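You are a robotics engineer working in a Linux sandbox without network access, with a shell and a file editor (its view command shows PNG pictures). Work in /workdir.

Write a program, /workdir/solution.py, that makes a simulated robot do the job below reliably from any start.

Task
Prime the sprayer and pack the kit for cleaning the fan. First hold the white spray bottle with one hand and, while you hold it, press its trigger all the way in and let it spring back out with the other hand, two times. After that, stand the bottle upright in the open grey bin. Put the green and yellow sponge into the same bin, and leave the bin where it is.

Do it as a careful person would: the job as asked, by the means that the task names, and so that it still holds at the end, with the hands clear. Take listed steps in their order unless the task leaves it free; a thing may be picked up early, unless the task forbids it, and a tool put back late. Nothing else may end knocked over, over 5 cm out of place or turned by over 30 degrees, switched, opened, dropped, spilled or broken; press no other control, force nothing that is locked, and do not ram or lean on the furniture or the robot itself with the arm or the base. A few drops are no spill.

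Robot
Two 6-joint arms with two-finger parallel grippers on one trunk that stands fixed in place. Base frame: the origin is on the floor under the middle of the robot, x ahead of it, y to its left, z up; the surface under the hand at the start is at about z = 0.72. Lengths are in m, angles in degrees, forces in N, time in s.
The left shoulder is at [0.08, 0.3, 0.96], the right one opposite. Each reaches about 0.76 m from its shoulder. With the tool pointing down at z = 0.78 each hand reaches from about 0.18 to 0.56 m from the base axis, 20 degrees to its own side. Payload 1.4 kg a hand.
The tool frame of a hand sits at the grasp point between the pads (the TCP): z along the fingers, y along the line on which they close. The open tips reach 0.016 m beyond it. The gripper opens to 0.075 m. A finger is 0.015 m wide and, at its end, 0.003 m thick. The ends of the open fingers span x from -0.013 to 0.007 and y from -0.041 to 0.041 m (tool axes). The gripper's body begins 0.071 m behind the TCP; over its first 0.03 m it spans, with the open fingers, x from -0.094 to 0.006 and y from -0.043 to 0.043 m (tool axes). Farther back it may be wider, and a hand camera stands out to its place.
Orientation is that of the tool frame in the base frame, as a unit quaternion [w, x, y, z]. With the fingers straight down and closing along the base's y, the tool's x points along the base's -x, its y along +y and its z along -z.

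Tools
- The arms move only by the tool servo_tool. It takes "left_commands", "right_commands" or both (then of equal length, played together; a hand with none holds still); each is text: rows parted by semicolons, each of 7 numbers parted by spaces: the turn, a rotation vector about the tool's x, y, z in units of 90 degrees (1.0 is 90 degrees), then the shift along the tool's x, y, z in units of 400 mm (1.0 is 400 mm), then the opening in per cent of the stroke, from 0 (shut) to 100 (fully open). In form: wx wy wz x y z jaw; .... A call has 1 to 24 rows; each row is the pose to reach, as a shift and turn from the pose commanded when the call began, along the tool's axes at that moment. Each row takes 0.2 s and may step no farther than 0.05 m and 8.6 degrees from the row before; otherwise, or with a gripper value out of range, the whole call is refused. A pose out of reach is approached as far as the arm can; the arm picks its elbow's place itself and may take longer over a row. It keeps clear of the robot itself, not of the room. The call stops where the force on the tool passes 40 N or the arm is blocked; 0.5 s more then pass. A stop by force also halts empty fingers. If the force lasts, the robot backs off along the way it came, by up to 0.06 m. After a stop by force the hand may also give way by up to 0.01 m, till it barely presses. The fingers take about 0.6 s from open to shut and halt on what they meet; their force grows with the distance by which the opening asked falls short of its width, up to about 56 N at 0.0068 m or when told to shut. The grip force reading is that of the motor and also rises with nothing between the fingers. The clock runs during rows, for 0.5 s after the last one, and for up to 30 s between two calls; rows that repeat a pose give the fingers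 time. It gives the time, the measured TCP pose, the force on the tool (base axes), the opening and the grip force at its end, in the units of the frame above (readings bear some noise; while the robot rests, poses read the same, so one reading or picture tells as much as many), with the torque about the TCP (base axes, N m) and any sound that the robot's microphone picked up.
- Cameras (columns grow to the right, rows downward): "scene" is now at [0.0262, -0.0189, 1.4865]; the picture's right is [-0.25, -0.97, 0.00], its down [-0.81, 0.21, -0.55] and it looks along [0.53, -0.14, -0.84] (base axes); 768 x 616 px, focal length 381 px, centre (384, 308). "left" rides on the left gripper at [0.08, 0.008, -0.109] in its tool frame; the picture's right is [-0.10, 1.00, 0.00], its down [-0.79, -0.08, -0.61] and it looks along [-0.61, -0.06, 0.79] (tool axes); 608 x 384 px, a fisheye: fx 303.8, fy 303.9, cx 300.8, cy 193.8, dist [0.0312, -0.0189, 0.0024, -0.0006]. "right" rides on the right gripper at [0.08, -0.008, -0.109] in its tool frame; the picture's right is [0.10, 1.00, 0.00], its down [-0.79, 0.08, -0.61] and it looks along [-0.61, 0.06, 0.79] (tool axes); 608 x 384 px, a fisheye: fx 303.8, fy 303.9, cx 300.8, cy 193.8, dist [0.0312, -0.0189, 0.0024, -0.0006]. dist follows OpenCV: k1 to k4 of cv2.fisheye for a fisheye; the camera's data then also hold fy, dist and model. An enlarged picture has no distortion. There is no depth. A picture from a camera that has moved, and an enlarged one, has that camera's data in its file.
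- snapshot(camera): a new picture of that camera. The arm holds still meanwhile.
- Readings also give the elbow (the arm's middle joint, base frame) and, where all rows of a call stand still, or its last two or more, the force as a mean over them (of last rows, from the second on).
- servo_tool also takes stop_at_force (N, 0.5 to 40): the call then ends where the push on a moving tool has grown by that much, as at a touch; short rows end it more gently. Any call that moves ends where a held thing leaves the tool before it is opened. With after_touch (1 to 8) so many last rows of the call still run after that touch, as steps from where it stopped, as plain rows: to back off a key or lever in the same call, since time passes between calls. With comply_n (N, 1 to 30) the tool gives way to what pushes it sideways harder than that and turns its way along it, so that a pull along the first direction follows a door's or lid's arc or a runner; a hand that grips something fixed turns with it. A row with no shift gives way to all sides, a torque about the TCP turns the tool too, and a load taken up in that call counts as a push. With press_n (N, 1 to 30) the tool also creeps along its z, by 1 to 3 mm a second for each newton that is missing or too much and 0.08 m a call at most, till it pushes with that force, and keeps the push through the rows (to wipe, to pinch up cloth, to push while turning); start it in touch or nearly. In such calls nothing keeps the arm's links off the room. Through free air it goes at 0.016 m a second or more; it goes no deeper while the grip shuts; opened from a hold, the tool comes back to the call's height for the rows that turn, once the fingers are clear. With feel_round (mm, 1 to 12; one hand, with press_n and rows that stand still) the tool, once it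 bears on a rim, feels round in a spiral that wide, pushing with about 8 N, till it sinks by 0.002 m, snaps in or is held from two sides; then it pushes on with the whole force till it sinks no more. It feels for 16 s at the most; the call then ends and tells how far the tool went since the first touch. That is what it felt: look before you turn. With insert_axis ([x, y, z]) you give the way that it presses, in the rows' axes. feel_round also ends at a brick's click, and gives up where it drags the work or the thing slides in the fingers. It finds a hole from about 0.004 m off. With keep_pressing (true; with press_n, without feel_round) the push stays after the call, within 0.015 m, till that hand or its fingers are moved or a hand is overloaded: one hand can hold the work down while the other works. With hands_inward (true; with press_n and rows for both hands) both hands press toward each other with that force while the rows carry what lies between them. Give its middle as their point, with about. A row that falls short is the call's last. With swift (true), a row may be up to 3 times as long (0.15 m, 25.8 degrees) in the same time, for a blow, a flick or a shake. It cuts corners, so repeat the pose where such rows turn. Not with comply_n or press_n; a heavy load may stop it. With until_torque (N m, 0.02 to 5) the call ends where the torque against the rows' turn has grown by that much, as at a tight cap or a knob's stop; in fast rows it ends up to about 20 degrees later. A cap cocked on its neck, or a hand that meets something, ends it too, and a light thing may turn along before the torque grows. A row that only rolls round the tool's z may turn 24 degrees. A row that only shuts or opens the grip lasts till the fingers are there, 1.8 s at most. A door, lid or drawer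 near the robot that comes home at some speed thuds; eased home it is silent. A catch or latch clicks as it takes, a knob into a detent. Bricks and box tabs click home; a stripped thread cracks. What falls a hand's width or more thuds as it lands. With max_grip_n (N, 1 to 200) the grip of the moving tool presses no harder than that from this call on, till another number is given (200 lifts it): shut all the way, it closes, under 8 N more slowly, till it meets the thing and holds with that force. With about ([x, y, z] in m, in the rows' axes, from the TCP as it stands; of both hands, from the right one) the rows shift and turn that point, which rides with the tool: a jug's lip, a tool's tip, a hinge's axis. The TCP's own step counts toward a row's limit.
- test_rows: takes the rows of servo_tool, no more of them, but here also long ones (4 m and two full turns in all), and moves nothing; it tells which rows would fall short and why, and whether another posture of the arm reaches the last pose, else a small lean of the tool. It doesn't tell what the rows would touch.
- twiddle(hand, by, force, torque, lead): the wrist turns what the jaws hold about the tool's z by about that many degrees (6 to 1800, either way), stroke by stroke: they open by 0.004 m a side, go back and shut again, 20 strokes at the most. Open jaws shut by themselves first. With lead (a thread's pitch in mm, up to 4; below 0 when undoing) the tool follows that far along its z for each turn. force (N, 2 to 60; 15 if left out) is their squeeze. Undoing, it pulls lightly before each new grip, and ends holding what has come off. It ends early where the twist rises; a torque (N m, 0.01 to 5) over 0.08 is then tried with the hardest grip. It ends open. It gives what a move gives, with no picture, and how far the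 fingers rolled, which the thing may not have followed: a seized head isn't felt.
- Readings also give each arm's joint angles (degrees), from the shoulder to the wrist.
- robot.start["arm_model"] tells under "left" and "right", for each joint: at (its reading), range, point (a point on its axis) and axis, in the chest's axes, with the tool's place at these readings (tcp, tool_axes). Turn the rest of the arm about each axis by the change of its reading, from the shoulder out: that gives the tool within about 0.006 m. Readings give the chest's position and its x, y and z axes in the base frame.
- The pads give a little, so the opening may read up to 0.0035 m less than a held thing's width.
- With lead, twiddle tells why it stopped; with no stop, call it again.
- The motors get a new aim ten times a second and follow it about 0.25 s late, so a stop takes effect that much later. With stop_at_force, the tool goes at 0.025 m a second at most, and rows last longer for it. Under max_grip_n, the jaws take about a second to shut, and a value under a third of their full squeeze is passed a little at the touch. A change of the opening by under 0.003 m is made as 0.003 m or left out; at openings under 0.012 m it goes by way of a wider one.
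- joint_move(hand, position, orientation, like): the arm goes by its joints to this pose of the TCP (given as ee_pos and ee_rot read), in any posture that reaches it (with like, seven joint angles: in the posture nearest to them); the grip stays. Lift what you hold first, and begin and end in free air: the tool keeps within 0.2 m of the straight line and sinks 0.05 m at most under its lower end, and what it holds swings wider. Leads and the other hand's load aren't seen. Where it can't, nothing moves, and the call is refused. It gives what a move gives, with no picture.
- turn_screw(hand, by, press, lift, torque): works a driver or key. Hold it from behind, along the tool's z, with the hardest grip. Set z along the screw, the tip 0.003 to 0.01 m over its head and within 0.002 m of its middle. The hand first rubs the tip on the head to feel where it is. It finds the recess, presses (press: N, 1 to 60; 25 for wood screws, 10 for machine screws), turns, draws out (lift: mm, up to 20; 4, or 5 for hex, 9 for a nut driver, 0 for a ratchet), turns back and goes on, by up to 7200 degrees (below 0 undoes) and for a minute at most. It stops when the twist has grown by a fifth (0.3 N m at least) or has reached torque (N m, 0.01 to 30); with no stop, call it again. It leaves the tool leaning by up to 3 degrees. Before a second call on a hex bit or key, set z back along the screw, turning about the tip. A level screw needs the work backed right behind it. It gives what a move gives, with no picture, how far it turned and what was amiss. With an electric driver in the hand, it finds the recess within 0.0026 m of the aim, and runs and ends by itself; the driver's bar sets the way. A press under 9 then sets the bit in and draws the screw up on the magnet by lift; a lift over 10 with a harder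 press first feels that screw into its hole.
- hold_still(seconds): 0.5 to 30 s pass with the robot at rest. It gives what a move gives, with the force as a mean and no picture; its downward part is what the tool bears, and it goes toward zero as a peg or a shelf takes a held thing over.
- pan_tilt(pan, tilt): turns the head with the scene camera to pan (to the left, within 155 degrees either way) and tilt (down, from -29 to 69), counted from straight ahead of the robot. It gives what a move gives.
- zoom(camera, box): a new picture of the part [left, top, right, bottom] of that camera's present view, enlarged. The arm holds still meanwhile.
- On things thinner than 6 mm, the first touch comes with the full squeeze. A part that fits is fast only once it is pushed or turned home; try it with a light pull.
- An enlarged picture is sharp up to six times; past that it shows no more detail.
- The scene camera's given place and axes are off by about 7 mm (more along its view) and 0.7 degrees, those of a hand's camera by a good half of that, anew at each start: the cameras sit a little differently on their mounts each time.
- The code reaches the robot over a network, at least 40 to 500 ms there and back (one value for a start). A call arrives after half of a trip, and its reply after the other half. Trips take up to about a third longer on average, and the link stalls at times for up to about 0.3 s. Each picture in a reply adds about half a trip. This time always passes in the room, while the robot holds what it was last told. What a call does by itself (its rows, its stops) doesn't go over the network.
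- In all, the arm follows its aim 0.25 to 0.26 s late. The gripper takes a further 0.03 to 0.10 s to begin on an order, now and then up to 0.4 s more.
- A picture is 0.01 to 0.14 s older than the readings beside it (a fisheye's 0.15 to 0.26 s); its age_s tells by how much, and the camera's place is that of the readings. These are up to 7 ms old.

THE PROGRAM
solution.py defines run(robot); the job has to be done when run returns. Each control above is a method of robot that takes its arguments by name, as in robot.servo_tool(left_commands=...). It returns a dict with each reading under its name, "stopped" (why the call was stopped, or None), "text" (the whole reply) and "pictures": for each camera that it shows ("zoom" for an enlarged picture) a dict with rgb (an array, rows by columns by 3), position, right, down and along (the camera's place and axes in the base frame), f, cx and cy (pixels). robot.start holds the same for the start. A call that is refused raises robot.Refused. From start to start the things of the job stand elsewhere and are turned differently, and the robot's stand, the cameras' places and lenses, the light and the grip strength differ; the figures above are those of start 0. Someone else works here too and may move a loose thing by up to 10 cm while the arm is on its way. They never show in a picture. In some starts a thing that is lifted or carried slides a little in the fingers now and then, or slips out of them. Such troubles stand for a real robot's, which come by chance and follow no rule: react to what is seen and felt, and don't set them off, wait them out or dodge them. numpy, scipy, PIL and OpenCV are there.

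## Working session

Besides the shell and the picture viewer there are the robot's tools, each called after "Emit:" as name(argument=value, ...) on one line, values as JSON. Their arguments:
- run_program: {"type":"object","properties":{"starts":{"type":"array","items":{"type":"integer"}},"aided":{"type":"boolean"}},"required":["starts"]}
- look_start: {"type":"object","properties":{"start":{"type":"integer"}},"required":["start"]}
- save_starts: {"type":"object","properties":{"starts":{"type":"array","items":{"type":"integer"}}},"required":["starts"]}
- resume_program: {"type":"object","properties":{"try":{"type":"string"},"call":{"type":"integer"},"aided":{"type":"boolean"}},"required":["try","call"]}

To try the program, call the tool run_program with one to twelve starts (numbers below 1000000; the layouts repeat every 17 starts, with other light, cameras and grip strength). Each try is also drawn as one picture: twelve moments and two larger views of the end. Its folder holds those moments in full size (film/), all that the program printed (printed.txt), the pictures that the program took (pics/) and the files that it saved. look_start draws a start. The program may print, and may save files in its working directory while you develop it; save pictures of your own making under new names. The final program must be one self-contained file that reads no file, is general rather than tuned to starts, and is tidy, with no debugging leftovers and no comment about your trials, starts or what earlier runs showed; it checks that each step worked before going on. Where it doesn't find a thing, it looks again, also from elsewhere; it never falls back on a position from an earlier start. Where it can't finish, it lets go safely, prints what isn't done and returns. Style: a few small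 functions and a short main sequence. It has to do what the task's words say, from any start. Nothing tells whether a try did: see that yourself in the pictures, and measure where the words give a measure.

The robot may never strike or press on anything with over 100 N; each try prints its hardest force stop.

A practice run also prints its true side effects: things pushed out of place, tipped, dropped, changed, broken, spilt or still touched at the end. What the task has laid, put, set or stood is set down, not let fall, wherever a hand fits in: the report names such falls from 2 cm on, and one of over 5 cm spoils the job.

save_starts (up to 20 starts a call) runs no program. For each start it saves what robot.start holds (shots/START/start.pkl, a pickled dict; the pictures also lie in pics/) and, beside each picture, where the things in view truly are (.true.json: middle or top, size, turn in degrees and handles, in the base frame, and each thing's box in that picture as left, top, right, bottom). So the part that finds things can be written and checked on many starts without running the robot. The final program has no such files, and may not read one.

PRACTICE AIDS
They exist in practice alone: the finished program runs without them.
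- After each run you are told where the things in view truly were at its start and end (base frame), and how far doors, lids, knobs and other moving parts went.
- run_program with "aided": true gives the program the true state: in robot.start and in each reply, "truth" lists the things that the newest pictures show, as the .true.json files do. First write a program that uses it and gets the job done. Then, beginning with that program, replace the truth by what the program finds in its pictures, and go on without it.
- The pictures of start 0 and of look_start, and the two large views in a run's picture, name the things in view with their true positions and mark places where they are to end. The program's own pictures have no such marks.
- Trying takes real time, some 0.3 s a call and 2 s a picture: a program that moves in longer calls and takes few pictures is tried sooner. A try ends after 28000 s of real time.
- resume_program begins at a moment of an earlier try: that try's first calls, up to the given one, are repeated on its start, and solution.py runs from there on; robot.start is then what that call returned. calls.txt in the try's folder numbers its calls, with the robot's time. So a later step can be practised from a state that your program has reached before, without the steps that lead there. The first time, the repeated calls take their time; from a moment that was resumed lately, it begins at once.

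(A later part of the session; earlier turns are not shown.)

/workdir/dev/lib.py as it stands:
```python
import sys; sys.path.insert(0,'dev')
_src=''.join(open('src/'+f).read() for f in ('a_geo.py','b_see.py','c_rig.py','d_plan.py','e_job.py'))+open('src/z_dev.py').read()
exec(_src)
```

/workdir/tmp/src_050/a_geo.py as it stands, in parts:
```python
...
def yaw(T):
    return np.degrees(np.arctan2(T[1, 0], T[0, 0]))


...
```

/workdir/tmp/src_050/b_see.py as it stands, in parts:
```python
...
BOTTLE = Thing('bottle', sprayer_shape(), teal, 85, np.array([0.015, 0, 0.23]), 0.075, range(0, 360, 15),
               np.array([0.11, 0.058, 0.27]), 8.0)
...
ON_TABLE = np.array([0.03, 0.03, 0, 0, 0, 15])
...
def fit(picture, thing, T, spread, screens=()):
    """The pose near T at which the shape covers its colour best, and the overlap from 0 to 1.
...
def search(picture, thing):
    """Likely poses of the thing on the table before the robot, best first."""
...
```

View /workdir/runs/064_start132/film.png

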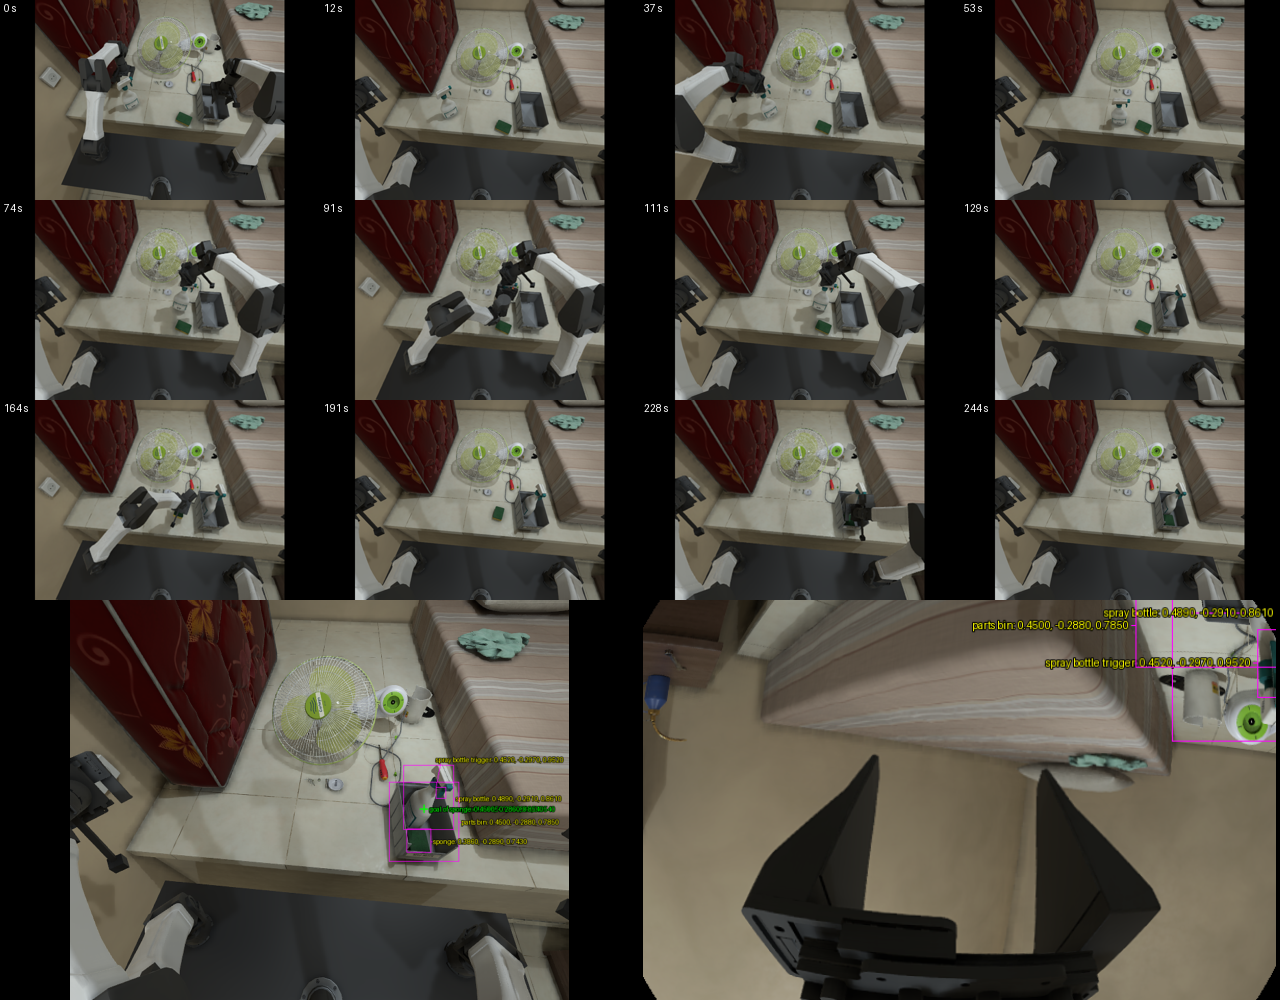

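```bash
cd /workdir && cat > dev/t42.py <<'E'
exec(open('/workdir/dev/lib.py').read())
import glob, json
from PIL import Image
def load(p):
    d = json.load(open(p[:-4] + '.json')); d['rgb'] = np.array(Image.open(p).convert('RGB')); return d
rows = []
for s in sys.argv[2:]:
    d = f'runs/{sys.argv[1]}_start{s}'
    fs = sorted(glob.glob(d + '/pics/*.png'))
    print(d)
    row = []
    for a, b in zip(fs, fs[1:]):
        if a.endswith('scene.png') and b.endswith('zoom.png'):
            scene, close = load(a), load(b)
            g = search(scene, BOTTLE)
            if g:
                T, o = fit(close, BOTTLE, g[0], ON_TABLE)
                print('  ', a[-14:], T[:3, 3], '%.0f' % yaw(T), '%.2f' % o)
            row.append(cv2.resize(scene['rgb'][130:460, 130:630], (375, 248)))
    row = (row + [row[0] * 0] * 4)[:4]
    rows.append(np.hstack(row))
Image.fromarray(np.vstack(rows)).save('tmp/seq.png')
E
python dev/t42.py 064 127 128 133
```

```text
runs/064_start127
   /008_scene.png [0.513 0.335 0.72 ] -115 0.87
   /019_scene.png [0.513 0.335 0.72 ] -115 0.87
   /039_scene.png [0.517 0.339 0.72 ] -117 0.87
   /060_scene.png [0.357 0.165 0.72 ] -164 0.83
   /107_scene.png [ 0.507 -0.016  0.72 ] -90 0.66
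   /116_scene.png [ 0.494 -0.219  0.72 ] 177 0.87
   /143_scene.png [ 0.495 -0.219  0.72 ] 177 0.87
   /169_scene.png [ 0.492 -0.217  0.72 ] 178 0.88
runs/064_start128
   /008_scene.png [0.393 0.322 0.72 ] 110 0.82
   /019_scene.png [0.393 0.322 0.72 ] 110 0.82
   /040_scene.png [0.364 0.141 0.72 ] -165 0.85
   /081_scene.png [0.551 0.031 0.72 ] -119 0.87
   /090_scene.png [ 0.503 -0.154  0.72 ] -178 0.86
   /117_scene.png [ 0.503 -0.154  0.72 ] -178 0.86
   /144_scene.png [ 0.503 -0.154  0.72 ] -178 0.86
runs/064_start133
   /008_scene.png [0.458 0.116 0.72 ] -136 0.81
   /030_scene.png [0.349 0.076 0.72 ] -179 0.81
   /042_scene.png [0.349 0.076 0.72 ] -179 0.80
   /063_scene.png [0.346 0.071 0.72 ] -178 0.82
   /105_scene.png [ 0.511 -0.049  0.72 ] -94 0.74
   /114_scene.png [ 0.482 -0.246  0.72 ] 179 0.79
   /140_scene.png [ 0.482 -0.246  0.72 ] 179 0.79
   /166_scene.png [ 0.488 -0.237  0.72 ] 180 0.86
```

View /workdir/tmp/seq.png

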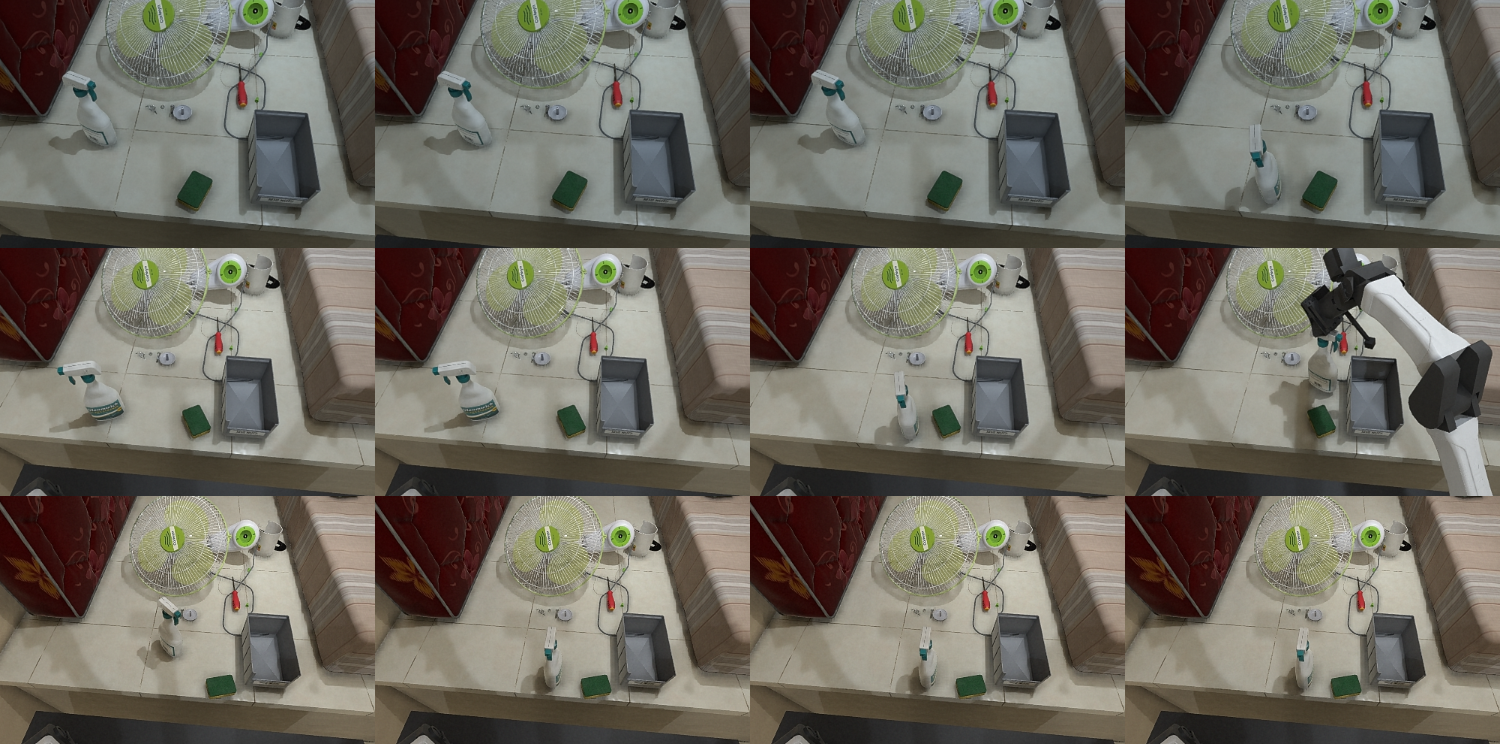

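```bash
cd /workdir && sed -n 14,36p runs/064_start127/calls.txt | awk '{printf "%s:%s:%s ", $1,$2,$4} END{print ""}'; sed -n 34,58p runs/064_start133/calls.txt | awk '{printf "%s:%s:%s ", $1,$2,$4} END{print ""}'; ls runs/064_start127/film runs/064_start133/film | tr '\n' ' '
python - <<'E'
import numpy as np
from PIL import Image
import glob
ims=[]
for s in range(122,134):
    z=sorted(glob.glob(f'/workdir/runs/064_start{s}/pics/*zoom.png'))[-1]
    ims.append(np.array(Image.open(z).convert('RGB').resize((360,290))))
Image.fromarray(np.vstack([np.hstack(ims[k:k+4]) for k in (0,4,8)])).save('/workdir/tmp/ends.png')
E
```

```text
14:31.3:servo_tool 15:31.4:snapshot 16:31.7:zoom 17:32.0:zoom 18:32.6:zoom 19:42.5:servo_tool 20:42.6:snapshot 21:44.6:servo_tool 22:44.8:snapshot 23:46.1:servo_tool 24:47.8:servo_tool 25:48.8:servo_tool 26:50.7:servo_tool 27:53.9:servo_tool 28:55.3:servo_tool 29:57.2:servo_tool 30:61.5:servo_tool 31:61.7:snapshot 32:61.9:zoom 33:62.3:zoom 34:62.8:zoom 35:72.8:servo_tool 36:72.9:snapshot 
34:73.3:zoom 35:73.8:zoom 36:74.5:zoom 37:80.2:servo_tool 38:80.5:snapshot 39:82.7:servo_tool 40:83.0:snapshot 41:84.7:servo_tool 42:85.9:servo_tool 43:87.8:servo_tool 44:89.8:servo_tool 45:93.8:servo_tool 46:95.5:servo_tool 47:97.5:servo_tool 48:103.2:servo_tool 49:104.2:servo_tool 50:104.5:snapshot 51:105.0:zoom 52:105.6:zoom 53:106.3:zoom 54:111.9:servo_tool 55:112.2:snapshot 56:114.4:servo_tool 57:114.8:snapshot 58:116.7:servo_tool 
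runs/064_start127/film: 00_0s.png 01_24s.png 02_42s.png 03_62s.png 04_86s.png 05_110s.png 06_131s.png 07_162s.png 08_182s.png 09_221s.png 10_259s.png 11_298s.png  runs/064_start133/film: 00_0s.png 01_28s.png 02_47s.png 03_71s.png 04_86s.png 05_112s.png 06_137s.png 07_169s.png 08_193s.png 09_235s.png 10_268s.png 11_312s.png 
```

View /workdir/tmp/ends.png

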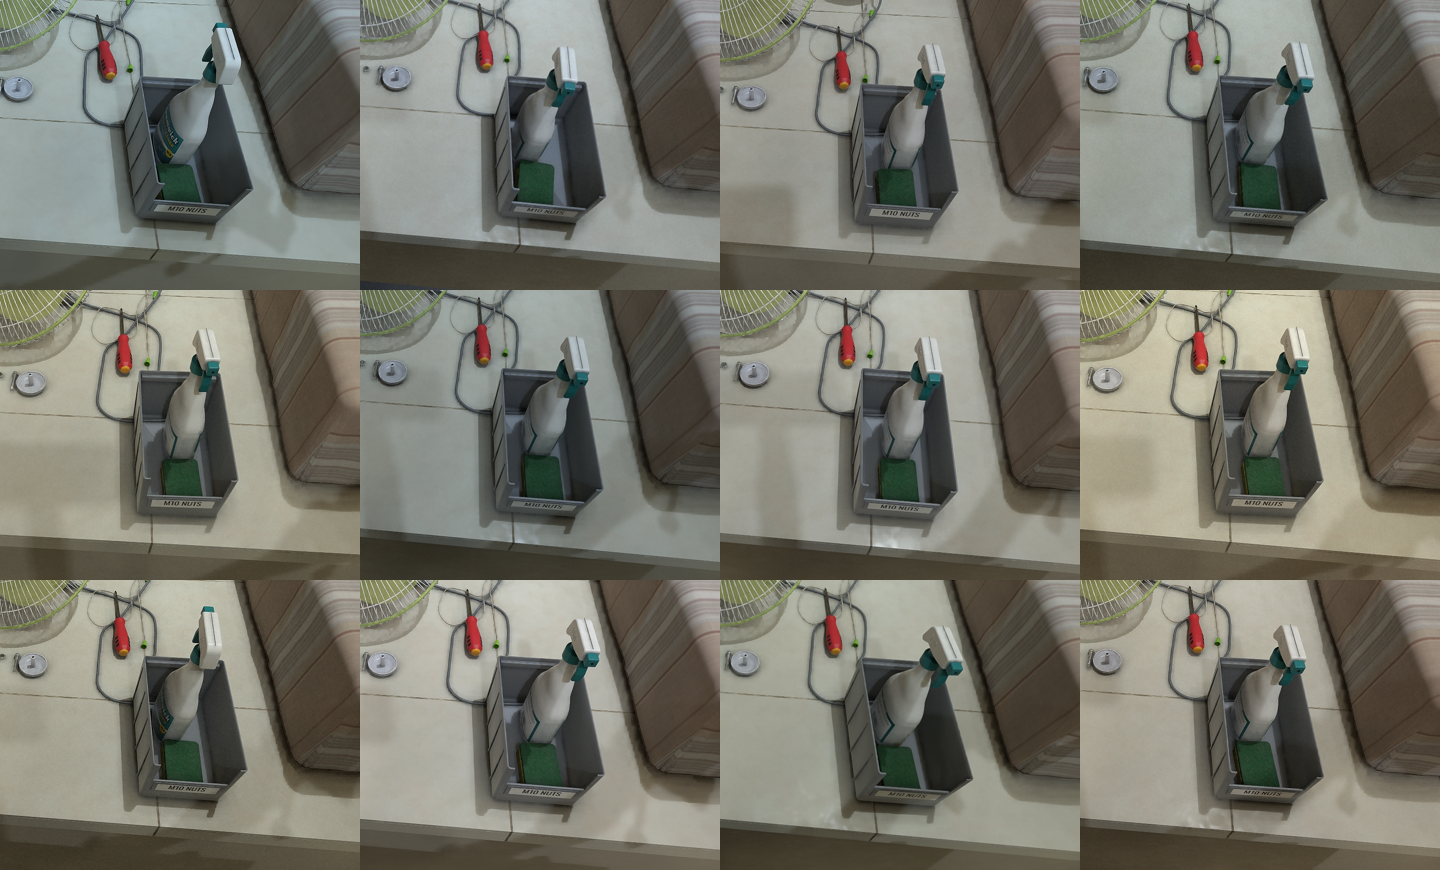

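```bash
cd /workdir && cmp solution.py runs/064_start133/solution.py && cmp solution.py runs/050_start110/solution.py && echo "solution.py is the file of the last 24 tries"; grep -nE 'note\(|show\(|tell\(|DEV|truth|SHOWN|LOOKS|pickle|record\(|open\(' solution.py; python -m py_compile solution.py && echo compiles
```

```text
solution.py is the file of the last 24 tries
compiles
```

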